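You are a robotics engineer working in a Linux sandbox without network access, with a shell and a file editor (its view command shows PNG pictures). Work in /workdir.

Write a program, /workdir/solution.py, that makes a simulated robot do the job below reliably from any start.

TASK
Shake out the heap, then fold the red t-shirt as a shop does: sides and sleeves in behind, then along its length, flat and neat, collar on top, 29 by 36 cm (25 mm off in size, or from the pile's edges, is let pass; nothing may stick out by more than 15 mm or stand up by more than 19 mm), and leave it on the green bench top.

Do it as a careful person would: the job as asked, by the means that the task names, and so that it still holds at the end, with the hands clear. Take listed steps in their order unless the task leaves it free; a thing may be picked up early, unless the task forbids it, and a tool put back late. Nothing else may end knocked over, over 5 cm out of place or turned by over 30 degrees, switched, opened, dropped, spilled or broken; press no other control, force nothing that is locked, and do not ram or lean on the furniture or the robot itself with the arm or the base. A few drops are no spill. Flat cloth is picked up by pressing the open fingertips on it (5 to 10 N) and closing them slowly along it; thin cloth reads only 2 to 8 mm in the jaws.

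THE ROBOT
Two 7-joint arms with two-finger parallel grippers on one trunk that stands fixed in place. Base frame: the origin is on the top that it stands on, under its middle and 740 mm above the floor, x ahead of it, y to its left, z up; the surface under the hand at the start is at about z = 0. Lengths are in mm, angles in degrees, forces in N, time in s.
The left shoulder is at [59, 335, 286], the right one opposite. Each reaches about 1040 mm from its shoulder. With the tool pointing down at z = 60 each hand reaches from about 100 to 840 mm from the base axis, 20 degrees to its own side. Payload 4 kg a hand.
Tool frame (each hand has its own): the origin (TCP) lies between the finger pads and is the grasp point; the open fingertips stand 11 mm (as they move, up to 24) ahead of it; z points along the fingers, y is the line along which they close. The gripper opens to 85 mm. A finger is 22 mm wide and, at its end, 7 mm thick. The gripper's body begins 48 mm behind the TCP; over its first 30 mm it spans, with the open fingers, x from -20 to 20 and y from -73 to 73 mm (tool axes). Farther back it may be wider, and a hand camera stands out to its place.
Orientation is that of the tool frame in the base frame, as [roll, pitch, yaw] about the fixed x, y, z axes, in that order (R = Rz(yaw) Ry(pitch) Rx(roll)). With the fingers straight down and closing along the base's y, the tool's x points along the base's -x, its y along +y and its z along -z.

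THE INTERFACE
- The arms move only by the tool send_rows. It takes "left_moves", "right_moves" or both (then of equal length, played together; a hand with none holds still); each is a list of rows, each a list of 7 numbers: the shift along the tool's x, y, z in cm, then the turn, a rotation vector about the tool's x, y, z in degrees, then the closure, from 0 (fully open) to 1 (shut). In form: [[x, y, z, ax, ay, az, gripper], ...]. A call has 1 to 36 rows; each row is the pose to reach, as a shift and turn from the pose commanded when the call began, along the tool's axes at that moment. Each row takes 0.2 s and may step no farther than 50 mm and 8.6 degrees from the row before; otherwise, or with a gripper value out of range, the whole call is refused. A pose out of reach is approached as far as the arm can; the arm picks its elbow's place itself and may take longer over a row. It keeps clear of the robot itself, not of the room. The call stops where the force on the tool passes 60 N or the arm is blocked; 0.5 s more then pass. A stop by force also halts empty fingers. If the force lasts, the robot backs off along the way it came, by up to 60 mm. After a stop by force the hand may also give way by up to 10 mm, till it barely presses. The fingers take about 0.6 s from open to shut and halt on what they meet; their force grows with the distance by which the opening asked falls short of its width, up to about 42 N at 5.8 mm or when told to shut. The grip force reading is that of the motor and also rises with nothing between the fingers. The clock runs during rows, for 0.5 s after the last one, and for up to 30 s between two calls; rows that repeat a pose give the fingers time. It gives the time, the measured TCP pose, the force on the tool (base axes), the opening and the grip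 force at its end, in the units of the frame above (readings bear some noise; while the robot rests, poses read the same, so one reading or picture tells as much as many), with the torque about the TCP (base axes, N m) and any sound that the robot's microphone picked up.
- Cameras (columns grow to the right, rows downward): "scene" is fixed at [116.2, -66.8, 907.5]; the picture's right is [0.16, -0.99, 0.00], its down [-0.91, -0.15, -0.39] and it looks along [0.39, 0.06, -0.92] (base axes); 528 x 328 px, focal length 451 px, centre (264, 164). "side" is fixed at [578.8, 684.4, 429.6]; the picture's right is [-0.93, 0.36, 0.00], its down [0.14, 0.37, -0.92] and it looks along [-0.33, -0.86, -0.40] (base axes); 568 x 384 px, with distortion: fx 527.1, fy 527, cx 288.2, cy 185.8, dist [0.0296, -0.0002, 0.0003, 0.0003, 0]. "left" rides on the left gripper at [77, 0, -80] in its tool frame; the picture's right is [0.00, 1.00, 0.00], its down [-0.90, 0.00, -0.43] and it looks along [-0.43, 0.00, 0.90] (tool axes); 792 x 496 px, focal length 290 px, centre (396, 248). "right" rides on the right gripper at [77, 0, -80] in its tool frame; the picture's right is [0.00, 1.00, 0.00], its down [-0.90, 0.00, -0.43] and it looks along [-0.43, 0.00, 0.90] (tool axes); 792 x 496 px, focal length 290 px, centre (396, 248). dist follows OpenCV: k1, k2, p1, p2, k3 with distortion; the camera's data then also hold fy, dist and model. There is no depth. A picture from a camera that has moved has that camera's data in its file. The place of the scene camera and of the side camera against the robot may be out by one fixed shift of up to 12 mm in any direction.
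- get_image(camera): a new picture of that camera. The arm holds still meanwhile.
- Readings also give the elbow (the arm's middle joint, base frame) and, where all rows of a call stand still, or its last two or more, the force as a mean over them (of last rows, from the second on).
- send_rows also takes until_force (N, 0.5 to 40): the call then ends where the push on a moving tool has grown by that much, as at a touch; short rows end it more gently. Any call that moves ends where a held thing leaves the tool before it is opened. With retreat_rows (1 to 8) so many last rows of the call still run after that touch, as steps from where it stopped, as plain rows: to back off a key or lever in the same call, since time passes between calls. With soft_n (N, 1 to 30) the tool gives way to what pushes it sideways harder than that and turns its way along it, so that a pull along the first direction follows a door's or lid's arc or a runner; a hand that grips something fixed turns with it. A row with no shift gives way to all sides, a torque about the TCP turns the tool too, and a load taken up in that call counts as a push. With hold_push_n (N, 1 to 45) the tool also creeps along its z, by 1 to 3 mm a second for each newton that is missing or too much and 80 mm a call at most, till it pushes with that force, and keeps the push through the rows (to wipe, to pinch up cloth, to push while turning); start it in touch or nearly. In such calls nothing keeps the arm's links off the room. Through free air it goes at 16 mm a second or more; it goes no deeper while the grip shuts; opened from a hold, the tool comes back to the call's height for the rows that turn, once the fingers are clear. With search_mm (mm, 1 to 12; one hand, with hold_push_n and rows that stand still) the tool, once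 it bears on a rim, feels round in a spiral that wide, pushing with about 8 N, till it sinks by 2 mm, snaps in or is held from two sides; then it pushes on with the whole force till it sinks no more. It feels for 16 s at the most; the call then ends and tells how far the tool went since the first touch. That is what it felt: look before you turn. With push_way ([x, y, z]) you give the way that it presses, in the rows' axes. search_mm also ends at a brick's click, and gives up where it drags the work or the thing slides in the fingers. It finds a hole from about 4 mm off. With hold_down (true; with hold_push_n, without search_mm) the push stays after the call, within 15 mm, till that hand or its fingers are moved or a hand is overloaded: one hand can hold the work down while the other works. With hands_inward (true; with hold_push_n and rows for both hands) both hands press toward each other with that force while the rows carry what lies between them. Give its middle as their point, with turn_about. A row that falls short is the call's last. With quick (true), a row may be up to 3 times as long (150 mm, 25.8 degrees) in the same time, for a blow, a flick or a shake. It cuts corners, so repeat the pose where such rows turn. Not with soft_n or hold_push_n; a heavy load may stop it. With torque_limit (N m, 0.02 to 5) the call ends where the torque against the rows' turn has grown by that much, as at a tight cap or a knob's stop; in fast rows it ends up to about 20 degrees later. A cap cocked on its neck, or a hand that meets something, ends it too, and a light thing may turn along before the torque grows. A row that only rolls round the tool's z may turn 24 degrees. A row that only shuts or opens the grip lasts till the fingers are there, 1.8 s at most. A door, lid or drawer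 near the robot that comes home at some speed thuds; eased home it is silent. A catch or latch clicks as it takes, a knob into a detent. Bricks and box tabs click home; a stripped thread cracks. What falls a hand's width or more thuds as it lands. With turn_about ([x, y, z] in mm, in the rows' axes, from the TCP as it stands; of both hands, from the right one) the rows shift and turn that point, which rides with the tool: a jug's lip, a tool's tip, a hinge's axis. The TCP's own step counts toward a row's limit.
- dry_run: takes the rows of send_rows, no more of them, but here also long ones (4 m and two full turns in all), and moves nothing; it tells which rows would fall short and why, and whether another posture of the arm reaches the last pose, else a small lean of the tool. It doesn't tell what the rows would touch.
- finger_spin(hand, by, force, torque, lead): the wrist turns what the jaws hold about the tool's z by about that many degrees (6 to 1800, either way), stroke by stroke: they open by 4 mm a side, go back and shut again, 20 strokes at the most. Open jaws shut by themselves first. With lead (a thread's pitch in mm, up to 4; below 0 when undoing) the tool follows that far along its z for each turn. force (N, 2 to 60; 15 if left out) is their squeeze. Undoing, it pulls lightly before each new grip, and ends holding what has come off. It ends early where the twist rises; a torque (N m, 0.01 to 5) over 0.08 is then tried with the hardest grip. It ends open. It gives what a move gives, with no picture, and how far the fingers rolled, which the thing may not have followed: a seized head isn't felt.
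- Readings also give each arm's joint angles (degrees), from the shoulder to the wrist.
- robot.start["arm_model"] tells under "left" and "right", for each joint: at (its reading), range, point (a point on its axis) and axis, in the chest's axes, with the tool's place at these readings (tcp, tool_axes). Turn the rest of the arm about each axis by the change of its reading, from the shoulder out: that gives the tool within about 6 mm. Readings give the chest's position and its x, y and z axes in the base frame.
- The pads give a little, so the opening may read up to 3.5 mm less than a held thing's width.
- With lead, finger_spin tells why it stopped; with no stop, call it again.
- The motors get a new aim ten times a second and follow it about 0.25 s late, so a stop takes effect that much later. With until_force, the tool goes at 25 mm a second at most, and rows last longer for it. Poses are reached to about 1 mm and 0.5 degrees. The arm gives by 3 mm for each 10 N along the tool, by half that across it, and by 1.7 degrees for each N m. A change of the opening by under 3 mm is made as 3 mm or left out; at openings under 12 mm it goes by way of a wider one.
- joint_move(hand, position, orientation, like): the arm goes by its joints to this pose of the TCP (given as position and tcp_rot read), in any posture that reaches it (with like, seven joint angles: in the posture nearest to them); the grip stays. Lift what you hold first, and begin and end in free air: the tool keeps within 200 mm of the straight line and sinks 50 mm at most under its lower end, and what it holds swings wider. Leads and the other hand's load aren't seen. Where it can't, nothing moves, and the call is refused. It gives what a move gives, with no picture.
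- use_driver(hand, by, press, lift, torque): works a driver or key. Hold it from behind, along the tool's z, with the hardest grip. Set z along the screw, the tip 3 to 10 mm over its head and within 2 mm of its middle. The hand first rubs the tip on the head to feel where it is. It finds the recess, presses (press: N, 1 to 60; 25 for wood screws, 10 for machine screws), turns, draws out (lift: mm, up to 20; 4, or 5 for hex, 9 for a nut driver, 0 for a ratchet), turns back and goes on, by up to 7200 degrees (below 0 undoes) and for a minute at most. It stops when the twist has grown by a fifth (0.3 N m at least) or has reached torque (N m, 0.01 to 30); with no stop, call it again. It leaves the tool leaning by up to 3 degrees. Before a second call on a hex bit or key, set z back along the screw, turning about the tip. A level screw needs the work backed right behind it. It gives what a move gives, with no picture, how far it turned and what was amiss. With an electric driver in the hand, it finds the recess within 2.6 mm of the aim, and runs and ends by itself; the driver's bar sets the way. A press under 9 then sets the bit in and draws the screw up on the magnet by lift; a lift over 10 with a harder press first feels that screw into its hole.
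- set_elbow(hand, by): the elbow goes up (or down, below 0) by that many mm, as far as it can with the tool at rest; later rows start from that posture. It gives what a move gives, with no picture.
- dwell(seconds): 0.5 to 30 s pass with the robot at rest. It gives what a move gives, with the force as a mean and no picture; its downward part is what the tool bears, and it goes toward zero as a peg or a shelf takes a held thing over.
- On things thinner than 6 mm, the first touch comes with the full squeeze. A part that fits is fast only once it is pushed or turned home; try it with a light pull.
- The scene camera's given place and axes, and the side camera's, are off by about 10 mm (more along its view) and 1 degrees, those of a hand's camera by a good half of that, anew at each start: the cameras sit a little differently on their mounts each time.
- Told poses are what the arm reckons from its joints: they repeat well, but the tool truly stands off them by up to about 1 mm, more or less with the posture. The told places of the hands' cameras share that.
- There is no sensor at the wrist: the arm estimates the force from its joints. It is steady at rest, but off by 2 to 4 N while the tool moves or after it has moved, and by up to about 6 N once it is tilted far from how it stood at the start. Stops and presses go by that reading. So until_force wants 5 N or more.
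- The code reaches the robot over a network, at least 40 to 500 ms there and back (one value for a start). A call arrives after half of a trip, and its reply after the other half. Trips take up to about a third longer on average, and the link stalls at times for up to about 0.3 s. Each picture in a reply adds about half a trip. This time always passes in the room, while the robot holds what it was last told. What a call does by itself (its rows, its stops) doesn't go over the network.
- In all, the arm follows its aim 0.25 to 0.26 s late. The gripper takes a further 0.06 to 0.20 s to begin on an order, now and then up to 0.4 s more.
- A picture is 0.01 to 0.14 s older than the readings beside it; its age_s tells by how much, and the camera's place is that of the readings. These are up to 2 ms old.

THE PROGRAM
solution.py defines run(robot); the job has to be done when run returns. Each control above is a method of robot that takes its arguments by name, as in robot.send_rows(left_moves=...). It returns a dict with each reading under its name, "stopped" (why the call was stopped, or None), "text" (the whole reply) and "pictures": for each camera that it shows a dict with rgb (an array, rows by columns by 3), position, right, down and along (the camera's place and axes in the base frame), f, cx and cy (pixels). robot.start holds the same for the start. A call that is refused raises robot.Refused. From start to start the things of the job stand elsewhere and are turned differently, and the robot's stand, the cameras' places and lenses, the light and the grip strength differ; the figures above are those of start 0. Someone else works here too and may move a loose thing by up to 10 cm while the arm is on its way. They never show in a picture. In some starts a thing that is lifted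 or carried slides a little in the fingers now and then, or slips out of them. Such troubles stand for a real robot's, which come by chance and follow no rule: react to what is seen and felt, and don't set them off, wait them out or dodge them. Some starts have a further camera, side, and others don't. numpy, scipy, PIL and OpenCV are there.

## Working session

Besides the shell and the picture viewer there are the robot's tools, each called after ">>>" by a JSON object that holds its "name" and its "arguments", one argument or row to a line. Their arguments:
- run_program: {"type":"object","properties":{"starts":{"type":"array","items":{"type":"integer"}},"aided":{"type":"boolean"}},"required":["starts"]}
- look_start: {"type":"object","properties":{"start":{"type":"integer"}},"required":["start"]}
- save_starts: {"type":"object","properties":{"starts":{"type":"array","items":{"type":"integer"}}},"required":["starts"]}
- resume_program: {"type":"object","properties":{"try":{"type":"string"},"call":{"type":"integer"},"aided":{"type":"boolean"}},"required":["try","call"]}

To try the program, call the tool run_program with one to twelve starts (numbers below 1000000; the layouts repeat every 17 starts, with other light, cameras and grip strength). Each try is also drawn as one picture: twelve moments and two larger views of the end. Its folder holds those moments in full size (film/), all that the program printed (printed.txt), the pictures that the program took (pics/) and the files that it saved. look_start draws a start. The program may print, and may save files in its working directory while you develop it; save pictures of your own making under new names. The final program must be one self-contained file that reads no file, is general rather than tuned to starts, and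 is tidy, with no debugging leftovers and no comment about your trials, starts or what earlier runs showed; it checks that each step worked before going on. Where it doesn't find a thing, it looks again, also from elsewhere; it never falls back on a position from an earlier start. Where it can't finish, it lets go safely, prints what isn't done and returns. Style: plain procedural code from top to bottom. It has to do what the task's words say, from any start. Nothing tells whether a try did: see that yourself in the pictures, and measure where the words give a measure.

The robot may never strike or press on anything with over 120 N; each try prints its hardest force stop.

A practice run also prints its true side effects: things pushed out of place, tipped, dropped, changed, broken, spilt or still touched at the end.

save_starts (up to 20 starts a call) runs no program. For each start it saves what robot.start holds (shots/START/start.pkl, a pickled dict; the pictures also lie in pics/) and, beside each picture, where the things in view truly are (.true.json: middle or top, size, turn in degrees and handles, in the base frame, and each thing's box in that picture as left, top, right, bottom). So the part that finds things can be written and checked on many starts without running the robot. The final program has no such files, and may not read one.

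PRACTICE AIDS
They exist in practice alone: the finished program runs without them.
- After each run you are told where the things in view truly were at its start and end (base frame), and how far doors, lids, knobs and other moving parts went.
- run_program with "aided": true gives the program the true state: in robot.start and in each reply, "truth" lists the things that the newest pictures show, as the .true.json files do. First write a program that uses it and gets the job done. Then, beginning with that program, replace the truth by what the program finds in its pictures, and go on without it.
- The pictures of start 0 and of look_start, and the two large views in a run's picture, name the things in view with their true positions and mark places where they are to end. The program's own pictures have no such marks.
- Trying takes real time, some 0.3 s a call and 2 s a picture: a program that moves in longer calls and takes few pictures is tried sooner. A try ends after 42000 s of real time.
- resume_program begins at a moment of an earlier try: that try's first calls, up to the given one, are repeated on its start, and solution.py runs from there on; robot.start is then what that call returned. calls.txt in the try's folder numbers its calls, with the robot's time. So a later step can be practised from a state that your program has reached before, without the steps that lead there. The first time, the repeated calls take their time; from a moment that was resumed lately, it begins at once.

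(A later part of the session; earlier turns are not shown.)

```bash
cd /workdir; cat src/c_shirt.py
```

```text
# ---------------------------------------------------------------- the shirt's shape
# Points of the shirt: sideways from its middle line, and down from the top of the collar.

LENGTH, WIDTH, PILE_LENGTH = 678.0, 290.0, 360.0
HALF_OUTLINE = np.array([(0, 17), (40, 12), (78, 0), (83, 20), (208, 62), (302, 124), (366, 186), (289, 290),
                         (242, 282), (247, LENGTH), (0, LENGTH)], float)
SHOULDER_GRIP, HEM_GRIP = np.array([WIDTH / 2 + 5, 65.0]), np.array([WIDTH / 2 + 10, LENGTH - 22])
HEM_CORNER, CUFF_CORNER, SLEEVE_ROOT = np.array([228, LENGTH - 20]), np.array([338, 188.0]), np.array([225, 112.0])
# How far the sleeve and the body reach from the fold of the other side, and how far inside its edges the
# folded strip is taken.
SLEEVE_DROP, BODY_DROP, INSET = 511.0, 392.0, 38.0


def spaced(polygon, step):
    """Evenly spaced points round a polygon, and the outward normals there."""
    closed = np.vstack([polygon, polygon[:1]])
    run = np.r_[0, np.cumsum(np.linalg.norm(np.diff(closed, axis=0), axis=1))]
    marks = np.arange(0, run[-1] - step / 2, step)
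    points = np.c_[np.interp(marks, run, closed[:, 0]), np.interp(marks, run, closed[:, 1])]
    along = np.roll(points, -1, 0) - np.roll(points, 1, 0)
    outward = np.c_[along[:, 1], -along[:, 0]] * np.sign(cv2.contourArea(points.astype(np.float32), True))
    return points, outward / np.maximum(np.linalg.norm(outward, axis=1, keepdims=True), 1e-9)


OUTLINE, NORMALS = spaced(np.vstack([HALF_OUTLINE, HALF_OUTLINE[-2:0:-1] * [-1, 1]]), 5.0)
# The collar and the sleeves tell more about how the shirt lies than its straight sides do.
TELLING = np.where(OUTLINE[:, 1] < 330, 1.3, 0.7)


def peaks_of(merit, count):
    """The best few local peaks of a merit that runs round in a ring."""
    round_it = np.max([np.roll(merit, k) for k in range(-7, 8)], axis=0)
    peaks = np.nonzero(merit == round_it)[0]
    return peaks[np.argsort(-merit[peaks])[:count]]


def placed(fit, points):
    """Points of the shirt in the base frame; a fit is the angle of its sideways axis and its collar's place."""
    return np.asarray(points) @ axes_of(fit[0]) + fit[1:]


def depth_in(frame, points):
    return (np.asarray(points) - frame["origin"]) @ frame["axes"][0]


def rough_fits(mask, frame):
    """The few places where the shirt's outline agrees best with the mask's, away from where it was let go."""
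    step, size = 8, 170
    b, a = np.meshgrid(*[step * (np.arange(size) - size // 2)] * 2, indexing="ij")
    middle = frame["origin"] + 150 * frame["axes"][0]
    gap = CELL * (cv2.distanceTransform(1 - mask, cv2.DIST_L2, 5) - cv2.distanceTransform(mask, cv2.DIST_L2, 5))
    gap = gap[cell_of(middle + np.dstack([b, a]) @ frame["axes"])]
    astray = np.clip((gap - 22) / 35, 0, 1) * np.where(b + 150 < frame["extent"] - 30, 0.8, 0.1)
    field = (np.exp(-(gap / 13) ** 2) - astray) * np.clip((b + 150 - 45) / 40, 0, 1)
    centre, found = np.array([0, LENGTH / 2]), []
    for angle in range(0, 360, 3):
        stamp = np.zeros((121, 121), np.float32)
        np.add.at(stamp, tuple(np.round((OUTLINE - centre) @ axes_of(angle) / step + 60).astype(int).T), TELLING)
        score = cv2.filter2D(field.astype(np.float32), -1, stamp, borderType=cv2.BORDER_CONSTANT)
        k = np.unravel_index(score.argmax(), score.shape)
        turn = frame["angle"] + angle
        found.append((score[k], np.r_[turn, middle + [b[k], a[k]] @ frame["axes"] - centre @ axes_of(turn)]))
    return [found[k][1] for k in peaks_of(np.array([f[0] for f in found]), 3)]


def matches(fit, edge, gate):
    """For each point of the shirt's outline, the nearest point of the seen edge, and whether that is a match."""
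    points, normals = placed(fit, OUTLINE), NORMALS @ axes_of(fit[0])
    _, nearest = cKDTree(np.c_[edge[0], 25 * edge[1]]).query(np.c_[points, 25 * normals])
    good = (np.linalg.norm(edge[0][nearest] - points, axis=1) < gate) & ((edge[1][nearest] * normals).sum(1) > 0.7)
    return edge[0][nearest], good


def fine_fit(fit, edge, focus=None):
    """Pull a fit onto the seen edge, all over or mainly round one point of the shirt."""
    weight = np.ones(len(OUTLINE))
    if focus is not None:
        weight = np.exp(-(np.linalg.norm(OUTLINE - focus, axis=1) / 130) ** 2) + 0.004
    for gate in (36, 30, 24, 20, 16, 16) if focus is None else (70, 55, 40, 30, 22, 16, 16):
        seen, good = matches(fit, edge, gate)
        points, normals = placed(fit, OUTLINE), NORMALS @ axes_of(fit[0])
        error, arm = ((seen - points) * normals).sum(1), points - fit[1:]
        slopes = np.c_[np.radians(arm[:, 0] * normals[:, 1] - arm[:, 1] * normals[:, 0]), normals]
        trust = (weight * good / (1 + (error / (gate / 3)) ** 2))[:, None] * slopes
        fit = fit + np.linalg.solve(trust.T @ slopes + np.diag([1, 0.02, 0.02]), trust.T @ error)
    return fit


def read_shirt(mask, frame):
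    """Make out the part of the shirt that lies flat beyond the edge at which it was let go."""
    points, normals = spaced(outline_of(mask), 6.0)
    normals = normals + np.roll(normals, 1, 0) + np.roll(normals, -1, 0)
    normals /= np.maximum(np.linalg.norm(normals, axis=1, keepdims=True), 1e-9)
    depth = depth_in(frame, points)
    loose = (depth > 130) | (depth > 30) & (normals @ frame["axes"][0] > -0.6)
    if loose.sum() < 50:
        return None
    edge = points[loose], normals[loose]
    found = []
    for fit in rough_fits(mask, frame):
        fit = fine_fit(fit, edge)
        good, out = matches(fit, edge, 18)[1], depth_in(frame, placed(fit, OUTLINE))
        due = (out > 60) & (good | (out < frame["extent"] - 30))
        merit = 5 * TELLING @ (due * (1.4 * good - 0.4))
        found.append((merit, dict(fit=fit, edge=edge, near=points[~loose], due=due, share=good[due].mean())))
    log("fit", [(round(m), round(f["share"], 2), I(f["fit"])) for m, f in found])  #DEV
    merit, shirt = max(found, key=lambda f: f[0])
    return shirt if merit > 750 else None


def locate(shirt, point):
    """A point of the shirt in the base frame by the outline round it, and how well that outline is matched."""
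    fit = fine_fit(shirt["fit"], shirt["edge"], point)
    round_it = (np.linalg.norm(OUTLINE - point, axis=1) < 125) & shirt["due"]
    return placed(fit, point), (matches(fit, shirt["edge"], 10)[1] & round_it).sum() / max(round_it.sum(), 25)


def front_is_up(shirt, pictures):
    """Whether the dark band of the low front neckline shows; None if no picture shows that part."""
    fit = fine_fit(shirt["fit"], shirt["edge"], np.array([0, 20.0]))
    grid = placed(fit, np.stack(np.meshgrid(np.arange(-100, 101), np.arange(0, 141)), -1)).astype(np.float32)
    across = np.linspace(-62, 62, 60)
    band = np.c_[100 + across, 91 - across ** 2 / 79]
    normals = np.c_[across, np.full(len(across), 39.5)] / np.hypot(across, 39.5)[:, None]
    contrasts = []
    for picture in pictures:
        if sample(picture, picture["free"].astype(np.float32), grid, 3.0)[30:120, 30:170].mean() > 0.95:
            red = np.log(np.asarray(picture["rgb"], np.float32)[..., 0] + 8)
            patch = cv2.GaussianBlur(sample(picture, red, grid, 3.0), (0, 0), 2.5)
            for shift in itertools.product(range(-15, 16, 3), repeat=2):
                inner, middle, outer = [patch[tuple(np.round(band + shift + step * normals).astype(int).T[::-1])]
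                                        for step in (-19, 0, 21)]
                contrasts.append(np.median((np.minimum(inner, outer) - middle).reshape(3, -1), axis=1).min())
    log("neck", round(float(max(contrasts)), 3) if contrasts else None)  #DEV
    return max(contrasts) > 0.02 if contrasts else None


def corners_of(mask):
    """Spots just inside the mask's outline, the way inward from each, and how sharply it stands out there."""
    points = spaced(outline_of(mask), 6.0)[0]
    blurred = [cv2.GaussianBlur(mask.astype(np.float32), (0, 0), s / CELL) for s in (16, 36)]
    sharpness = 1 - (blurred[0] + blurred[1])[cell_of(points)]
    inward = np.stack([slope[cell_of(points)] for slope in np.gradient(blurred[0])], 1)
    inward /= np.maximum(np.linalg.norm(inward, axis=1, keepdims=True), 1e-9)
    return points + 22 * inward, np.degrees(np.arctan2(inward[:, 1], inward[:, 0])), sharpness


# ---------------------------------------------------------------- where to lay it

def spread(origins, angle, points):
    """Points (ahead, across) laid out from each of several origins."""
    return origins[:, None] + np.asarray(points, float) @ axes_of(angle)


def room_at(origins, angle, points):
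    return W["room"][cell_of(spread(origins, angle, points))]


def reach_to(origins, angle, points, side):
    return np.linalg.norm(spread(origins, angle, points) - W["shoulder"][HANDS[(1 - side) // 2]], axis=-1)


def wall_gaps(origins, angle, points):
    back, left = np.moveaxis(spread(origins, angle, points) @ W["bench"]["axes"].T, -1, 0)
    return np.minimum(W["bench"]["wall"] - back, left - W["bench"]["right"] - 40)


def excess(values):
    return np.maximum(values, 0).max(1)


def last_fold_cost(origins, angle, collar):
    """How hard the last fold would be, with the middle of the strip's near edge at each origin: the hand on the
    collar's side carries the far shoulder, and the other one the near shoulder, past the post and the arms' feet."""
    far, axes = WIDTH - INSET, axes_of(angle)
    near_way = [(INSET, collar * a) for a in range(-350, 311, 33)]
    cost = excess(130 - np.linalg.norm(spread(origins, angle, near_way), axis=-1))
    for side in (1, -1):
        cost += excess(175 - reach_to(origins, angle, near_way, side))
    cost += excess(reach_to(origins, angle, [(far, -collar * 350)], collar) - 1015)
    cost += excess(225 - reach_to(origins, angle, [(far, collar * 311)], collar))
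    (_, aside), (ahead, across) = [((W["shoulder"][HANDS[(1 - side) // 2]] - origins) @ axes.T * [1, collar]).T
                                   for side in (-collar, collar)]
    cost += np.maximum(311 - aside - 665, 0) + np.maximum(across - 311 - 370, 0)
    cost += np.maximum(np.minimum(ahead + 160, 455 - across), 0)
    cost += excess(75 - wall_gaps(origins, angle, [(far, collar * 320), (far, -collar * 350)]))
    pile = spread(origins, angle, [(b, -collar * a) for b in (-12, WIDTH + 12) for a in (-10, 370)])
    return cost + 3 * excess(pile @ W["bench"]["axes"][1] - W["bench"]["left"])


def plan_frame(collar):
    """The best line along which to lay the shirt down: by a folded side, with the collar to the left (1) or right
    (-1), or by two far corners (0). A sleeve for which the bench is too shallow is to be tucked under."""
    origins = np.array(list(itertools.product(range(40, 420, 6), range(-400, 480, 12))), float)
    origins = origins[W["room"][cell_of(origins)] > 0]
    half, depths, found = 296 if collar else 375, np.arange(250, 591, 5), []

    def run_of(free):
        return depths[np.maximum(np.cumprod(free, axis=1).sum(1) - 1, 0)]

    for angle in W["bench"]["angle"] + np.arange(-60, 61, 3):
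        if abs(angle) > 50:
            continue
        limits, cost = {}, np.full(len(origins), 0.6 * abs(angle) ** 0.7)
        for side in (1, -1):
            line, end = [(b, side * half) for b in depths], [(15, side * half)]
            limits[side] = run_of((wall_gaps(origins, angle, line) > (30 if collar else 40)) & (reach_to(origins, angle, line, side) < 880))
            near = reach_to(origins, angle, end, side)
            cost += 2 * excess(150 - near) + 0.3 * excess(200 - near) + excess(near - 700)
            arm = np.linspace(spread(origins, angle, end)[:, 0], W["shoulder"][HANDS[(1 - side) // 2]], 12, axis=1)
            cost += 2 * excess(np.linspace(130, 100, 12) - np.linalg.norm(arm, axis=-1))
            cost += 2 * excess(170 - reach_to(origins, angle, end, -side))
            cost += excess(30 - room_at(origins, angle, end))
        limits = {side: np.minimum(limits[side], limits[-side] + (40 if side == -collar else 160)) for side in (1, -1)}
        edge = room_at(origins, angle, [(0, a) for a in np.linspace(-half - 20, half + 20, 25)])
        cost += 3 * excess(3 - edge) + 0.2 * excess(25 - edge)
        cost += 1000 * (room_at(origins, angle, list(itertools.product(range(40, 241, 50), range(-275, 276, 50)))) < 0).any(1)
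        depth = (limits[1] + limits[-1]) / 2 + 0.3 * collar * (limits[1] - limits[-1])
        for across in (collar * 240, collar * 100) if collar else (-170, 0, 170):
            depth = np.minimum(depth, run_of(room_at(origins, angle, [(b, across) for b in depths]) > 10))
        if collar:
            extent = np.where(depth >= SLEEVE_DROP + 10, SLEEVE_DROP, np.minimum(depth - 5, 465))
            cost += 0.15 * (590 - depth) + 25 * (extent < SLEEVE_DROP) + 1.5 * np.maximum(425 - depth, 0)
            cost += 2 * np.maximum(BODY_DROP + 15 - limits[-collar], 0)
            body = [(BODY_DROP, collar * a) for a in range(-318, 260, 48)] + [(230, collar * 360), (145, collar * 350)]
            body += [(b, -collar * 318) for b in range(0, 392, 49)]
            cost += 3 * excess(8 - room_at(origins, angle, body)) + 0.2 * excess(60 - room_at(origins, angle, body))
            cost += excess(85 - wall_gaps(origins, angle, [(BODY_DROP - 20, -collar * 298)]))
            cost += 0.5 * np.maximum(extent + 50 - wall_gaps(origins, angle, [(0, collar * 200)])[:, 0], 0)
            for side in (1, -1):
                cost += excess(reach_to(origins, angle, [(400, side * 300)], side) - 700)
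            cost += np.min([last_fold_cost(origins + shift * direction(angle), angle, collar) + 0.1 * shift + 30 * (shift > 0)
                            for shift in (0, 40, 80, 120)], axis=0)
        else:
            extent = depth + 30
            cost += 0.05 * (590 - depth) + 0.7 * np.maximum(500 - depth, 0) + 0.03 * np.abs(origins[:, 1])
            sides = room_at(origins, angle, [(b, side * (400 - b / 2)) for b in (0, 150, 300) for side in (1, -1)])
            cost += excess(20 - sides) + 0.3 * excess(90 - sides)
        k = cost.argmin()
        found.append(dict(cost=cost[k], origin=origins[k], angle=angle, axes=axes_of(angle), extent=extent[k],
                          limits={hand: limits[SIDE[hand]][k] for hand in HANDS}, tuck=collar and extent[k] < SLEEVE_DROP))
    best = min(found, key=lambda frame: frame["cost"])
    best["hang"] = 2 * best["extent"] - SLEEVE_DROP - 4 if best["tuck"] else max(best["limits"].values()) - 130
    log("frame", collar, {k: I(best[k]) for k in ("cost", "origin", "angle", "extent")}, I(list(best["limits"].values())))  #DEV
    return best


def spot_in(frame, ahead, across, height):
    return at(frame["origin"] + np.array([ahead, across]) @ frame["axes"], height)


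def plan_lane(holder):
    """A free line across the bench, along which this hand can draw the shirt out for the other one to take its end."""
    origins = np.array(list(itertools.product(range(200, 620, 20), range(-400, 480, 20))), float)
    side, found = SIDE[holder], []
    line = np.array([(0, side * a) for a in range(-315, 421, 105)])
    for angle in W["bench"]["angle"] * np.array([0, 0.25, 0.5, 0.75, 1]):
        room = room_at(origins, angle, line)
        cost = np.maximum(190 - room, 0).mean(1) + excess(50 - room) + 0.05 * np.abs(origins[:, 1])
        cost += 2 * excess(110 - wall_gaps(origins, angle, line))
        cost += 0.5 * excess(np.abs(reach_to(origins, angle, line[1:], side) - 500) - 150)
        cost += 0.5 * excess(np.abs(reach_to(origins, angle, line[:4], -side) - 480) - 150)
        found.append((cost.min(), dict(origin=origins[cost.argmin()], angle=angle, axes=axes_of(angle))))
    log("lane", [(round(c), I(f["origin"])) for c, f in found])  #DEV
    return min(found, key=lambda f: f[0])[1]
```

```bash
cd /workdir; cat src/d_hands.py
```

```text
# ---------------------------------------------------------------- handling cloth

HOVER, JAWS, HANG_HEIGHT = 110.0, 42.0, 590.0


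def holds(hand):
    return W["state"][hand][4] == 0 and W["reply"][hand + "_gripper_width"] > 1


def carry(*ways, quick=False):
    """Move with cloth in hand, and make sure that it is still there."""
    holders = [hand for hand in HANDS if holds(hand)]
    move(*ways, quick=quick)
    if not all(holds(hand) for hand in holders):
        raise Trouble("the cloth slipped out")


def travel(*goals):
    """Take the hands to the best of several goals: together, turning last, or one after the other."""
    plans = []
    for goal in goals:
        plans += [[goal], [{hand: pose(goal[hand][:3], lean=(0, 0)) for hand in HANDS}, goal]]
        plans += [[{hand: goal[hand]}, goal] for hand in HANDS]
    move(*plans[choose(plans)[0]])


def both(frame, ahead, height, span, yaws=None, **rest):
    """Goals for the two hands, this far apart along a frame's line, but neither farther out than it may go."""
    out = {hand: min(ahead, frame["limits"][hand] if "limits" in frame else ahead) for hand in HANDS}
    half = np.sqrt(max(span ** 2 - (out["left"] - out["right"]) ** 2, 0)) / 2
    return {hand: pose(spot_in(frame, out[hand], SIDE[hand] * half, height), yaws and yaws[hand], **rest)
            for hand in HANDS}


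def perch(frame, hand, ahead, across, height, view):
    """A pose near this one, off the walls and with the arm at ease, looking to its own side (1) or the other (-1)."""
    shifts = np.array(list(itertools.product(range(-200, 201, 10), repeat=2)), float)
    origin, angle, points = frame["origin"][None], frame["angle"], shifts + [ahead, across]
    spots = spread(origin, angle, points)[0]
    cost = np.abs(shifts) @ [0.5, 1.5] + np.maximum(np.abs(reach_to(origin, angle, points, SIDE[hand])[0] - 530) - 70, 0)
    cost += 5 * np.maximum(np.maximum(120 - wall_gaps(origin, angle, points)[0], spots @ W["bench"]["axes"][1] - W["bench"]["left"] - 60), 0)
    return pose(at(spots[cost.argmin()], height), angle - SIDE[hand] * view * 90, 85, (0, 0))


def park(hand):
    return perch(W["lanes"][OTHER[hand]], hand, 0, SIDE[hand] * 450, 360, -1)


def look(frame, aside=0):
    """Pictures from both hands, high over the bench."""
    W["middle"] = spot_in(frame, 260, 0, 0)[:2]  #DEV
    travel(*[{hand: perch(frame, hand, 240, aside + SIDE[hand] * 210, 450, view) for hand, view in zip(HANDS, views)}
             for views in itertools.product((1, -1), repeat=2)])
    raise_elbows()
    return [shoot(hand) for hand in HANDS]


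def pitched(hand, spot, yaw, pitch):
    """The lean with which both fingertips meet the bench together."""
    tilt, axis = tilt_for(hand, at(spot, 0)[None])[0], direction(yaw + 90)
    return axis * (tilt @ axis + pitch) - tilt


def reach_for(choices, costs, then=lambda choice, yaws: [], height=HOVER, turns=(45, -45), limit=25):
    """Bring open hands over one of several sets of grips (by hand: a spot, and the line of the pleat to be pinched).

    The wrists are turned so that the ways given by then(choice, yaws) can follow; if need be, the hands lean or the
    pleat lies askew by one of the turns. Gives the choice and the yaws.
    """
    best = None
    for skews, pitches, leaders in (((), (0,), (None,)), ((), (0, 14, -14), (None,) + HANDS),
                                    (turns, (0,), (None,) + HANDS)):
        plans, notes, extra = [], [], []
        for k, grips in enumerate(choices):
            for twists in itertools.product(itertools.product((0, *skews), (0, 180)), repeat=len(grips)):
                yaws = {hand: azimuth(hand, spot) + wrap(line + sum(twist) - azimuth(hand, spot))
                        for (hand, (spot, line)), twist in zip(grips.items(), twists)}
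                rest = [{hand: pose(at(grips[hand][0], 0)) for hand in grips}] + then(k, yaws)
                for leans, leader in itertools.product(itertools.product(pitches, repeat=len(grips)), leaders):
                    if leader is None or len(grips) == 2:
                        over = {hand: pose(at(spot, height), yaws[hand], JAWS, pitched(hand, spot, yaws[hand], pitch))
                                for (hand, (spot, _)), pitch in zip(grips.items(), leans)}
                        ways = [{leader: over[leader]}, over] if leader else [over]
                        plans.append(ways + rest)
                        notes.append((k, yaws, ways))
                        extra.append(costs[k] + np.abs(leans).sum() / 3 + np.abs(twists)[:, 0].sum() / 3)
        index, risk = choose(plans, extra)
        if best is None or risk < best[0] - 3:
            best = risk, *notes[index]
        if best[0] <= 6:
            break
    if best[0] > limit:
        raise OutOfReach("the arms can't do it from here")
    move(*best[3])
    return best[1:3]


def check_unmoved(spots, mask):
    """From just above, see that the cloth still lies as it did; gives the pictures."""
    inner, outer = cv2.erode(mask, disc(12)) > 0, cv2.dilate(mask, disc(70)) == 0
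    pictures = [shoot(hand) for hand in spots]
    for picture, spot in zip(pictures, spots.values()):
        cloth, bare = [e[0] > 0.5 for e in evidence([picture])]
        near = np.linalg.norm(GRID - np.float32(spot), axis=-1) < 130
        gone, come = (bare & inner & near).sum(), (cloth & outer & near & W["top"]).sum()
        log("unmoved", picture["name"], gone, come, (inner & near).sum())  #DEV
        if gone > 0.25 * (inner & near).sum() or come * CELL ** 2 > 3000:
            raise Trouble("the shirt has moved")
    return pictures


def pinch(spots, height=0.0, toward=(0, 0)):
    """Press the open fingertips on the cloth, close them slowly along it and lift a little.

    With toward, the finger on that side stays in place and the other one does all the gathering.
    """
    sweep = {hand: direction(W["state"][hand][3] + 90) for hand in spots}
    sweep = {hand: line * np.sign(line @ toward) for hand, line in sweep.items()}
    for attempt in range(3):
        opening, z = JAWS + 12 * attempt, height - 1.5 * attempt
        ends = {hand: spot + sweep[hand] * (JAWS - 9) / 2 for hand, spot in spots.items()}

        def way(width, lift, rows=1):
            return dict({hand: pose(at(end - sweep[hand] * max(width - 9, 0) / 2, z + lift), opening=width)
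                         for hand, end in ends.items()}, rows=rows)

        closing = [way(width, 0) for width in (*np.linspace(opening, 9, 5)[1:], 0)]
        move(way(opening, 20, 1 + attempt), way(opening, 0, 2), *closing, way(0, 1.5), way(0, 16, 2))
        spots = {hand: spot for hand, spot in spots.items() if not holds(hand)}
        if not spots:
            return
    raise Trouble("the fingers caught no cloth")


def shake(*hands):
    tops = {hand: place_of(hand) for hand in hands}
    carry(*[dict({hand: pose(top - [0, 0, dip]) for hand, top in tops.items()}, speed=600)
            for dip in (110, 0, 110, 0, 0, 0)], quick=True)


def stretch(frame, ahead, span):
    """Draw the hands apart till the cloth between them is taut; gives the span at which it just isn't."""
    def pull():
        return np.subtract(W["reply"]["right_force"], W["reply"]["left_force"])[:2] @ frame["axes"][1]

    slack = pull()
    while pull() - slack < 6 and span < 860:
        span += 30
        carry(both(frame, ahead, HANG_HEIGHT, span))
        log("stretch", round(span), round(pull() - slack, 1))  #DEV
    return span - 35


def laying(frame, span):
    """The ways by which hanging cloth is laid down toward the robot and let go."""
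    near, far = sorted(frame["limits"].values())
    if frame["tuck"]:
        far = min(far, frame["extent"] + 25)
    first = (frame["hang"], SLEEVE_DROP + 4) if frame["tuck"] else (far, HANG_HEIGHT - 30)
    drag = 60 if near > 550 else 30
    return [both(frame, *first, span), both(frame, far, far - drag, span),
            both(frame, min(near, far), min(near, far) - drag, span),
            both(frame, 100, 40, span), dict(both(frame, 20, 7, span), speed=130),
            dict(both(frame, 10, 8, span, opening=38), rows=4), both(frame, 10, HOVER, span)]


def let_go():
    """Lower whatever is held onto the bench, open the hands and lift them clear."""
    for hand in HANDS:
        sync(hand)
    holders = [hand for hand in HANDS if holds(hand)]
    if any(place_of(hand)[2] > 150 for hand in holders):
        lane = W["lanes"][holders[0]]
        goal = {hand: park(hand) for hand in HANDS}
        for hand in holders:
            spot = spot_in(lane, 0, SIDE[hand] * 140, 80)
            goal[hand] = pose(spot, azimuth(hand, spot), 0, (0, 0))
        with contextlib.suppress(Trouble):
            travel({hand: pose(at(goal[hand], max(goal[hand][2], 420)), lean=(0, 0)) for hand in HANDS})
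            travel(goal)
    ways = [dict({hand: pose(place_of(hand) + [0, 0, 4], opening=50) for hand in HANDS}, rows=4),
            {hand: pose(at(place_of(hand), max(place_of(hand)[2] + 20, 200)), lean=(0, 0)) for hand in HANDS}]
    with contextlib.suppress(Trouble):
        play(trace(ways, parts=96))
```

```bash
cd /workdir; cat src/e_steps.py; cat src/z_dev.py
```

```text
# ---------------------------------------------------------------- shaking out

def corner_again(spot, pictures):
    """With a picture from just above it, find the corner at a spot once more."""
    mask = shirt_mask(pictures, footprint=True)
    if mask is not None:
        spots, _, sharpness = corners_of(mask)
        apart = np.linalg.norm(spots - spot, axis=1)
        k = (apart - 250 * sharpness).argmin()
        show("corner", pictures[-1:], [outline_of(mask)], [spot, spots[k]])  #DEV
        if apart[k] < 130:
            return spots[k]
    raise Trouble("the shirt is not where it was seen")


def take_heap(pictures, wanted):
    """Pinch a corner that stands out of the heap, if any is wanted for a hand then that one; gives the hand."""
    mask = shirt_mask(pictures, footprint=True)
    if mask is None:
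        raise Trouble("the shirt is not in view")
    spots, inward, sharpness = corners_of(mask)
    merit = sharpness - np.maximum(70 - W["room"][cell_of(spots)], 0) / 100
    options = list(itertools.product(peaks_of(merit, 4), HANDS))
    if wanted:
        options = [((np.linalg.norm(spots - spot, axis=1) - 150 * merit).argmin(), hand) for hand, spot in wanted.items()]
    costs = [0.1 * abs(np.linalg.norm(spots[k] - W["shoulder"][hand]) - 450) - 100 * merit[k] for k, hand in options]
    hand = options[np.argmin(costs)][1]
    choices = [{hand: (spots[k], inward[k])} for k, taker in options if taker == hand]
    costs = [cost for cost, (_, taker) in zip(costs, options) if taker == hand]
    travel({hand: pose(at(place_of(hand), 330), lean=(0, 0)), OTHER[hand]: park(OTHER[hand])})
    k, _ = reach_for(choices, costs, height=190, turns=(90,))
    spot = choices[k][hand][0]
    pinch({hand: corner_again(spot, pictures + check_unmoved({hand: spot}, mask))}, 1.0 if wanted else 3.0)
    return hand


def take_tail(holder, height):
    """Shake the shirt from one hand, draw it out along the lane, and pinch its far end with the other hand."""
    lane, hand, side = W["lanes"][holder], OTHER[holder], SIDE[holder]
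    W["middle"] = lane["origin"]  #DEV
    top, end = spot_in(lane, 0, -side * 200, 850), spot_in(lane, 0, side * 420, height)
    carry({holder: pose(at(place_of(holder), max(place_of(holder)[2], 300))), hand: park(hand)},
          {holder: pose(top, azimuth(holder, top), lean=(0, 0))})
    shake(holder)
    halfway = at((top + end) / 2, height + 90)
    carry({holder: pose(halfway, azimuth(holder, halfway))},
          {holder: pose(end, azimuth(holder, end)), hand: perch(lane, hand, 0, -side * 170, 380, -1)})
    pictures = [shoot(hand)]
    mask = shirt_mask(pictures)
    if mask is None:
        raise Trouble("the shirt's end is not in view")
    spots, inward, sharpness = corners_of(mask)
    k = ((end[:2] - spots) @ lane["axes"][1] * side + 250 * sharpness).argmax()
    show("tail", pictures, [outline_of(mask)], [spots[k]])  #DEV
    line = heading(end[:2] - spots[k])
    reach_for([{hand: (spots[k], line + np.clip(wrap(inward[k] - line), -50, 50))}], [0], turns=(90,))
    pinch({hand: corner_again(spots[k], pictures + [shoot(hand)])}, 1.0)
    return np.linalg.norm(place_of(hand) - place_of(holder))


def shake_out(pictures, wanted=None):
    """Work from end to end of the shirt till it hangs by two far corners, and lay it down; gives where."""
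    holder = take_heap(pictures, wanted)
    for turn in range(4):
        span = take_tail(holder, 400 if turn else 180)
        thin = W["reply"][holder + "_gripper_width"] < 5.5
        log("chord", round(span), thin)  #DEV
        if span > (620, 540, 500, 0)[turn] and (thin or turn > 0):
            frame = W["frames"][0]
            ahead = frame["hang"]
            plans = [[both(frame, ahead, HANG_HEIGHT, span - 50, dict(zip(HANDS, yaws)), lean=(0, 0)),
                      both(frame, ahead, HANG_HEIGHT, span - 10)]
                     for yaws in itertools.product(frame["angle"] + np.array([90, -90]), repeat=2)]
            carry(*plans[choose([ways + laying(frame, 700) for ways in plans])[0]])
            span = stretch(frame, ahead, span - 10)
            if span > 560 or turn == 3:
                carry(both(frame, ahead, HANG_HEIGHT, span - 25))
                shake(*HANDS)
                move(*laying(frame, span))
                return frame
        hand = OTHER[holder]
        move(both(W["lanes"][holder], 0, 250, min(span - 60, 400), lean=(0, 0)))
        move({holder: pose(place_of(holder) + [0, 0, 4], opening=70), "rows": 3})
        holder = hand
    raise Trouble("no two far corners were found")


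# ---------------------------------------------------------------- folding

def open_side(shirt, mask):
    """The side by which the shirt is best lifted: the grips at its top and hem, where the collar will then lie, and
    whether the grips are on the line of the fold."""
    spots, _, sharpness = corners_of(mask)
    inner = cv2.erode(mask, disc(8))

    def corner_near(point):
        return spots[np.argmin(np.linalg.norm(spots - placed(shirt["fit"], point), axis=1) - 150 * sharpness)]

    options = []
    for side in (1, -1):
        (top, top_seen), (hem, hem_seen) = [locate(shirt, p * [side, 1]) for p in (SHOULDER_GRIP, HEM_GRIP)]
        top_seen, hem_seen = top_seen * inner[cell_of(top)], hem_seen * inner[cell_of(hem)]
        cuff = corner_near(CUFF_CORNER * [side, 1])
        top = top if top_seen > 0.5 else cuff
        hem = hem if hem_seen > 0.5 else corner_near(HEM_CORNER * [side, 1])
        turn = wrap(W["frames"][-side]["angle"] + 90 - heading((hem - top) * side))
        log("side", side, round(top_seen, 2), round(hem_seen, 2), "turn", round(turn))  #DEV
        if np.linalg.norm(top - hem) > 300 and abs(turn) < 125:
            options.append(dict(top=top, hem=hem, cuff=cuff, collar=-side, merit=top_seen + hem_seen - abs(turn) / 150,
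                                exact=min(top_seen, hem_seen) > 0.5 and shirt["share"] > 0.75))
    if not options:
        raise OutOfReach("no side of the shirt lies open")
    return max(options, key=lambda option: option["merit"])


def hang_by_side(side, mask):
    """Lift the shirt by one side, shake it and lay it down on its other face, with that side folded in; gives where."""
    frame, grips = W["frames"][side["collar"]], dict(zip(HANDS[::side["collar"]], (side["top"], side["hem"])))
    span, line = np.linalg.norm(grips["left"] - grips["right"]), heading(grips["left"] - grips["right"])
    ahead, turn = frame["hang"], wrap(frame["angle"] + 90 - line)

    def lifting(yaws):
        return [both(frame, ahead, HANG_HEIGHT, span - 40, {hand: yaws[hand] + turn for hand in HANDS}, lean=(0, 0)),
                both(frame, ahead, HANG_HEIGHT, span - 10)]

    show("hang", W["pictures"], [outline_of(mask), placed(W["shirt"]["fit"], OUTLINE)], grips.values())  #DEV
    _, yaws = reach_for([{hand: (spot, line) for hand, spot in grips.items()}], [0],
                        lambda k, yaws: lifting(yaws) + laying(frame, span), turns=(45, -45, 90))
    check_unmoved(grips, mask)
    pinch(grips)
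    carry(*lifting(yaws))
    shake(*HANDS)
    span = span + 8 if side["exact"] else stretch(frame, ahead, span - 10)
    move(*laying(frame, span))
    return frame


def folded_edge(shirt, frame, leeway):
    """If one side lies folded in as it should: which side is still open, and the two ends of the folded edge."""
    fit = shirt["fit"]
    side = np.sign(direction(fit[0]) @ frame["axes"][0])
    across, down = ((shirt["near"] - fit[1:]) @ axes_of(fit[0]).T).T
    middle = (down > 90) & (down < LENGTH - 40)
    if middle.sum() < 70:
        return None
    edge = np.polyfit(down[middle], across[middle], 1)
    ends = np.array([(np.polyval(edge, d), d) for d in (SHOULDER_GRIP[1], HEM_GRIP[1])])
    off, bow = ends[:, 0] * side + WIDTH / 2, np.abs(across - np.polyval(edge, down))[middle].max()
    log("edge", I(off), "bow", round(bow), "share", round(shirt["share"], 2))  #DEV
    if shirt["share"] < 0.8 or max(np.abs(off).max(), np.ptp(off), 1.5 * bow) > 22 + leeway:
        return None
    return side, placed(fit, ends), off.mean()


def rolling(hands, starts, ends, way, top, rests, yaws, splay, stroke):
    """The ways by which pinched cloth is rolled over from its starts to its ends, let go and stroked flat.

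    The hand that is farther out leans its wrist away from the other one by the splay.
    """
    peaks = np.minimum(top, 0.38 * (ends - starts) @ way)
    slopes = peaks[:, None] * way / 0.78
    yaws = {hand: yaw + (heading(way) - yaw) % 180 - 90 for hand, yaw in yaws.items()}
    leans = np.outer(starts[:, 0] == starts[:, 0].max(), splay * way * np.sign(way[1]))

    def stage(spots, heights, opening=0, **pace):
        return dict({hand: pose(at(spot, height), yaws[hand], opening, lean)
                     for hand, spot, height, lean in zip(hands, spots, heights, leans)}, **pace)

    return [stage(starts + slopes, peaks, speed=200), stage(ends - slopes, peaks, speed=220),
            stage(ends, rests, speed=130), stage(ends + 10 * way, rests, JAWS, rows=4),
            stage(ends + stroke * way, rests + 4, JAWS, rows=3), stage(ends + (stroke + 5) * way, [HOVER] * 2, JAWS)]


def take_to_fold(spots, layers, mask, ends, way, top, rests, limit=25):
    """Pinch cloth at two spots so that it can be rolled over; gives the ways for that as a function of its ends."""
    starts, options = spots + way * JAWS / 2, list(itertools.product((HANDS, HANDS[::-1]), (0, 11), (60,)))
    if abs((spots[0] - spots[1])[1]) > 400:
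        options = [(HANDS if spots[0][1] > spots[1][1] else HANDS[::-1], 0, stroke) for stroke in (60, 25)]
    choices = [{hand: (spot, heading(way) + 90) for hand, spot in zip(hands, spots)} for hands, *_ in options]

    def ways(k, yaws, ends=ends):
        return rolling(options[k][0], starts, ends, way, top, rests, yaws, *options[k][1:])

    show("fold", W["pictures"], [outline_of(mask)], list(spots) + list(ends))  #DEV
    k, yaws = reach_for(choices, [splay - stroke for _, splay, stroke in options], ways, limit=limit)
    grips = dict(zip(options[k][0], spots))
    check_unmoved(grips, mask)
    pinch(grips, (layers - 2) * 1.2, way)
    return lambda ends: ways(k, yaws, ends)


def fold_side(shirt, edge, mask):
    """Fold the open side and its sleeve in, parallel to the folded one."""
    side, ends, off = edge
    way = direction(heading(ends[1] - ends[0]) + 90 * side)
    sleeve = np.linspace(*[locate(shirt, point * [side, 1])[0] for point in (SLEEVE_ROOT, CUFF_CORNER)], 40)
    spots = np.array([sleeve[np.nonzero(mask[cell_of(sleeve - 16 * way)])[0].max(initial=0)],
                      locate(shirt, HEM_CORNER * [side, 1])[0]])
    starts, hinge = spots + way * JAWS / 2, ends[0] @ way - WIDTH + 4 + off / 2
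    ends = starts + 2 * (hinge - starts @ way)[:, None] * way
    ways = take_to_fold(spots, 2, mask, ends, way, 140, np.array([14.0, 9.0]))(ends)
    if DEV_SPLIT: return split(ways, (3, 4))  #DEV
    carry(*ways[:3])
    move(*ways[3:])


def measure(mask, toward):
    """The box round the folded shirt: its axes (the first one nearest to toward), the outline in them, its bounds."""
    points = spaced(outline_of(mask), 4.0)[0]
    angles = heading(toward) + np.arange(-20, 20, 0.25)
    angle = min(angles, key=lambda a: np.prod(np.diff(np.percentile(points @ axes_of(a).T, [6, 94], axis=0), axis=0)))
    points = points @ axes_of(angle).T
    return axes_of(angle), points, np.percentile(points, [6, 94], axis=0)


def is_neat(mask, down, length, leeway):
    """Whether the folded shirt has about this length and the right width, with nothing sticking out at its sides."""
    _, points, (low, high) = measure(mask, down)
    size, out = (np.ptp(points[:, 0]), high[1] - low[1]), max(low[1] - points[:, 1].min(), points[:, 1].max() - high[1])
    log("strip" if length > 500 else "pile", I(size), I(low - points.min(0)), I(points.max(0) - high), "widths", [round(np.ptp(np.r_[0, np.diff(points[np.abs(points[:, 0] - high[0] + a) < 12, 1]).cumsum()])) for a in range(int(high[0] - low[0]) - 70, 0, -70)])  #DEV
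    return abs(size[0] - length) < 24 + leeway and abs(size[1] - WIDTH) < 22 + leeway and out < 14 + leeway


def hem_of(pictures, axes, low, high):
    """Where the strip's hem is: how far along at its two ends, and how far across at its middle."""
    bare = cv2.morphologyEx((evidence(pictures)[1].max(0) > 0.5).astype(np.uint8), cv2.MORPH_OPEN, disc(4)) > 0

    def scan(starts, axis, sign):
        line = np.array(starts)[:, None] + np.arange(170)[:, None] * sign * np.eye(2)[axis]
        seen = bare[cell_of(line @ axes)]
        found = line[np.arange(len(line)), seen.argmax(1), axis][seen.any(1) & ~seen[:, 0]]
        return np.median(found) if len(found) > 2 else np.nan

    steps = np.arange(0, 61, 10)
    ends = [scan([(high[0] - 70, edge + sign * (35 + s)) for s in steps], 0, 1) for edge, sign in ((low[1], 1), (high[1], -1))]
    sides = [scan([(high[0] - 25 - s, edge + sign * 60) for s in steps], 1, -sign) for edge, sign in ((low[1], 1), (high[1], -1))]
    return np.array(ends + sides)


def fold_length(pictures, mask, down, limit):
    """Roll the collar end over till the shoulders lie on the hem."""
    axes, points, (low, high) = measure(mask, down)
    shoulders = points[np.abs(points[:, 0] - (points[:, 0].min() + 95)) < 25, 1]
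    lanes = np.array([shoulders.min() + INSET, shoulders.max() - INSET])
    tops = [points[np.abs(points[:, 1] - lane) < 8, 0].min() for lane in lanes]
    hem = hem_of(pictures, axes, low, high)
    hem = np.where(np.isnan(hem), [high[0], high[0], low[1], high[1]], hem)

    def ends(hem):
        return np.c_[hem[:2] - 25, lanes - lanes.mean() + hem[2:].mean()] @ axes

    spots = np.c_[np.add(tops, JAWS / 2), lanes] @ axes
    ways = take_to_fold(spots, 4, mask, ends(hem), axes[0], 85, np.array([21.0, 21.0]), limit)
    carry(*ways(ends(hem))[:2])
    slid = hem_of([shoot(hand) for hand in HANDS], axes, low, high) - hem
    log("hem slid", slid.round(), "lanes", I(lanes), "hem", I(hem))  #DEV
    for pair in (slice(0, 2), slice(2, 4)):
        known = np.abs(slid[pair]) < 60
        hem[pair] += np.where(known, slid[pair], slid[pair][known].sum())
    if DEV_SPLIT: snap("side"); return split(ways(ends(hem))[2:], (1, 2))  #DEV
    move(*ways(ends(hem))[2:])


def shift_strip(mask, down):
    """Draw the strip by its far edge to where the arms can fold it; gives that place."""
    axes, _, (low, high) = measure(mask, down)
    collar, width = -int(np.sign(axes[0, 1])), high[1] - low[1]
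    angle = heading(collar * axes[1])
    origin = [high[0] - 318, (low + high)[1] / 2] @ axes - width / 2 * direction(angle)
    shifts = np.array([(b, a) for b in range(20, 201, 10) for a in range(-150, 151, 10) if abs(a) <= b], float)
    origins, found = origin + shifts @ axes_of(angle), []
    for turn in range(-20, 21, 2):
        cost = last_fold_cost(origins, angle + turn, collar) + 0.08 * np.linalg.norm(shifts, axis=1) + 0.3 * abs(turn)
        cost += 3 * excess(10 - room_at(origins, angle + turn, list(itertools.product((0, WIDTH), range(-330, 331, 60)))))
        cost += 100 * (shifts[:, 0] < 5 * abs(turn))
        found.append((cost.min(), dict(origin=origins[cost.argmin()], angle=angle + turn, axes=axes_of(angle + turn))))
    frame = min(found, key=lambda f: f[0])[1]
    log("shift", I(origin), round(angle), "to", I(frame["origin"]), round(frame["angle"]), round(min(f[0] for f in found)))  #DEV
    span, held = 560, width - JAWS
    grips = {hand: origin + np.array([width - JAWS / 2, SIDE[hand] * span / 2]) @ axes_of(angle) for hand in HANDS}

    def drawing(yaws):
        yaws = {hand: yaws[hand] + frame["angle"] - angle for hand in HANDS}
        return [dict(both(frame, held, 12, span, yaws, lean=(0, 0)), speed=100),
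                dict(both(frame, held + 10, 10, span, opening=JAWS), rows=4),
                dict(both(frame, held + 35, 14, span), rows=3), both(frame, held + 30, HOVER, span)]

    _, yaws = reach_for([{hand: (spot, angle + 90) for hand, spot in grips.items()}], [0], lambda k, yaws: drawing(yaws))
    check_unmoved(grips, mask)
    pinch(grips, 1.0, -direction(angle))
    move(*drawing(yaws))
    return frame


# ---------------------------------------------------------------- the job

def find_shirt(pictures, frame):
    """The shirt's mask and the pictures that show it, from farther to either side if need be."""
    for aside in (300, -300, None):
        mask = shirt_mask(pictures)
        if mask is not None:
            return mask, pictures
        if aside:
            pictures = look(frame, aside)
    raise Trouble("the shirt is not in view")


def back_is_up(shirt, pictures, frame):
    front = front_is_up(shirt, pictures)
    if front is None:
        front = front_is_up(shirt, look(frame, (shirt["fit"][1:] - frame["origin"]) @ frame["axes"][1] / 2))
    return front is not None and not front


def fold_shirt(pictures):
    """Look, and take the step that the shirt's state calls for, till it is folded; gives what is still amiss."""
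    frame, down, folds, shifts, stuck, amiss = W["frames"][0], None, None, 0, 0, "the shirt is not shaken out"
    if hasattr(type(W["robot"]), "preset") and (preset := W["robot"].preset(W)): frame, folds, pictures = preset  #DEV
    for step in range(60):
        # The first rounds are begun anew if they turn out untidy; the last one is carried through.
        late = W["reply"]["clock"] > 600
        leeway = 25 if late else 0
        try:
            if W["reply"]["clock"] > DEV_CLOCK and not folds: break  #DEV
            W["middle"] = spot_in(frame, 260, 0, 0)[:2]  #DEV
            mask, pictures = find_shirt(pictures or look(frame), frame)
            W["pictures"] = pictures; snap("side", "scene") if folds is not None else None; log("=====", folds, W["reply"]["clock"]); show(f"folds {folds}", pictures, [outline_of(mask)]) if folds != 0 else None  #DEV
            if folds == 2 and is_neat(shirt_mask(pictures, footprint=True), down, PILE_LENGTH, 0):
                return None
            if folds == 2 and DEV_ONCE: return "dev"  #DEV
            if W["reply"]["clock"] > 1000 or late and folds == 2 and np.ptp(outline_of(mask) @ down) < 450:
                break
            if folds and shifts < 3 and is_neat(mask, down, LENGTH, 8 + leeway + 30 * DEV_ONCE):
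                try:
                    folds, amiss = 2, "the folded shirt is not as neat as asked"
                    fold_length(pictures, mask, down, 25 if shifts else 12)
                except OutOfReach:
                    folds, shifts, amiss = 1, shifts + 1, "the shirt is not folded along its length"
                    frame = shift_strip(mask, down)
                    down = frame["axes"][1] * np.sign(frame["axes"][1] @ down)
            else:
                shirt = read_shirt(mask, frame) if folds is not None and "extent" in frame and stuck < 2 else None
                W["shirt"] = shirt  #DEV
                if shirt: front_is_up(shirt, pictures)  #DEV
                folds, shifts, amiss = 0, 0, "the shirt is not folded"
                edge = shirt and stuck < 1 and folded_edge(shirt, frame, leeway / 2 + 8 * DEV_ONCE)
                if edge and back_is_up(shirt, pictures, frame):
                    folds, down = 1, direction(shirt["fit"][0] + 90)
                    fold_side(shirt, edge, mask)
                elif shirt:
                    side = open_side(shirt, mask)
                    collar, hands = side["collar"], HANDS[::side["collar"]]
                    if W["frames"][collar]["cost"] > W["frames"][-collar]["cost"] + (100 if late else 25 + 40 * DEV_ONCE):
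                        frame = shake_out(pictures, {hands[1]: side["cuff"], hands[0]: side["hem"]})
                    else:
                        frame = hang_by_side(side, mask)
                else:
                    show("no fit", pictures, [outline_of(mask)])  #DEV
                    frame = shake_out(pictures)
            stuck = 0
        except (Trouble, W["robot"].Refused) as trouble:
            log("TROUBLE", trouble)  #DEV
            stuck += 1 if isinstance(trouble, OutOfReach) else 0.5
            let_go()
            if stuck > 5:
                return f"{amiss} ({trouble})"
        pictures = None
    return amiss


def run(robot):
    W.clear()
    W.update(robot=robot, reply=robot.start, cast={}, fix={})
    load_arms(robot.start)
    try:
        pictures = survey()
        W["lanes"] = {hand: plan_lane(hand) for hand in HANDS}
        W["frames"] = {collar: plan_frame(collar) for collar in (1, -1, 0)}
        amiss = fold_shirt(pictures)
    except (Trouble, robot.Refused) as trouble:
        amiss = f"the shirt is not folded ({trouble})"
    print(f"Not done: {amiss}." if amiss else "The shirt is shaken out and folded.")


import sys, time  #DEV
def log(*a):  #DEV
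    with open("log.txt", "a") as f: print(*a, file=f)  #DEV
def truth(r=None):  #DEV
    t = [t for t in (r or W["reply"]).get("truth", []) if "shirt" in t["name"]]  #DEV
    return t[0] if t else None  #DEV
I = lambda a: np.round(a).astype(int).tolist()  #DEV
def report(call, options, missed):  #DEV
    r = W["reply"]; f = sys._getframe(2)  #DEV
    while f.f_code.co_name in ("move", "play"): f = f.f_back  #DEV
    log(f"#{f.f_code.co_name}:{f.f_lineno} rows {len(list(call.values())[0])} clock {r['clock']} dt {r['clock'] - W.get('c0', 0):.1f} real {time.time() - W.get('t0', time.time()):.0f} miss {missed:.0f} {options or ''} {r['stopped'] or ''}")  #DEV
    W["c0"], W["t0"] = r["clock"], time.time()  #DEV
    for k in call:  #DEV
        h = k[:-6]; log("   ", h[0], I(W["state"][h]), "F", r[h + "_force"], "w", r[h + "_gripper_width"], "q", I(r[h + "_joint angles"]))  #DEV
    t = truth()  #DEV
    if t: log("    T", I(t["own_corners"]), I(t["neck"]), t["lies_open"], t["top_z"])  #DEV
def topview(pictures):  #DEV
    ims = np.array([sample(p, np.ascontiguousarray(p["rgb"]), GRID, 2.0) for p in pictures]); c, b = evidence(pictures)  #DEV
    near = np.array([1e6 / (((GRID - np.float32(p["position"][:2])) ** 2).sum(-1) + p["position"][2] ** 2) for p in pictures]) * ((c + b > .5) + .01 * (ims.max(-1) > 0))  #DEV
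    return np.ascontiguousarray(np.take_along_axis(ims, near.argmax(0)[None, ..., None], 0)[0])  #DEV
def show(name, pictures, lines=(), dots=()):  #DEV
    im = topview(pictures); px = lambda p: np.round((np.asarray(p)[..., ::-1] - CORNER[::-1]) / CELL).astype(np.int32)  #DEV
    for l, col in zip(lines, [(255, 255, 0), (0, 255, 255), (255, 255, 255), (255, 0, 255)] * 3): cv2.polylines(im, [px(l)], True, col)  #DEV
    for d in dots: cv2.circle(im, tuple(px(d[:2]).tolist()), 4, (255, 255, 255), 1)  #DEV
    cx, cy = cell_of(W.get("middle", [380, 0])); im = np.ascontiguousarray(im[max(cx - 210, 0):cx + 210, max(cy - 290, 0):cy + 290][::-1, ::-1, ::-1])  #DEV
    W["shown"] = W.get("shown", 0) + 1; cv2.putText(im, f"{W['reply']['clock']:.0f} {name}", (2, 28), 0, .5, (255, 255, 255)); cv2.imwrite(f"s{W['shown']:02d}.jpg", im)  #DEV
def why(rows):  #DEV
    out, body = [], {}  #DEV
    for h in HANDS:  #DEV
        p, t = tool_poses(h, rows[h]); q, b, s = [a[0] for a in follow(h, p[None], t.as_matrix()[None])]; lo, hi = W["arm"][h]["limits"]; m = np.minimum(q - lo, hi - q); g = room_gaps(b); body[h] = b  #DEV
        if s.max() > 4: k = s.argmax(); out.append(f"{h} short {s[k]:.0f} row {k} at {I(rows[h][k])} q {I(q[k])}")  #DEV
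        if m.min() < 4: k = m.min(1).argmin(); out.append(f"{h} joint {m[k].argmin() + 1} {m.min():.0f} row {k} at {I(rows[h][k])}")  #DEV
        if g.min() < 14: k = g.argmin(); out.append(f"{h} room {g[k]:.0f} row {k} at {I(rows[h][k])}")  #DEV
    a = np.linalg.norm(body["left"][:, :, None] - body["right"][:, None], axis=-1) - ARM_RADII[:, None] - ARM_RADII  #DEV
    if a.min() < 16: k = np.unravel_index(a.argmin(), a.shape); out.append(f"arms {a.min():.0f} row/balls {I(k)} at {I(rows['left'][k[0]])} {I(rows['right'][k[0]])}")  #DEV
    return "; ".join(out)  #DEV
DEV_SPLIT, DEV_ONCE, DEV_CLOCK = True, True, 270  #DEV
def snap(*cams):  #DEV
    if hasattr(type(W["robot"]), "savefilm"): return  #DEV
    for c in cams:  #DEV
        if c in W["robot"].start["pictures"]:  #DEV
            t = truth(W["robot"].get_image(camera=c))  #DEV
            if t and c == "scene": log("    TS", t)  #DEV
def split(ways, cuts):  #DEV
    for a, b in zip((0,) + cuts, cuts + (len(ways),)):  #DEV
        move(*ways[a:b])  #DEV
        if b < len(ways): snap("side", "left", "right")  #DEV
```

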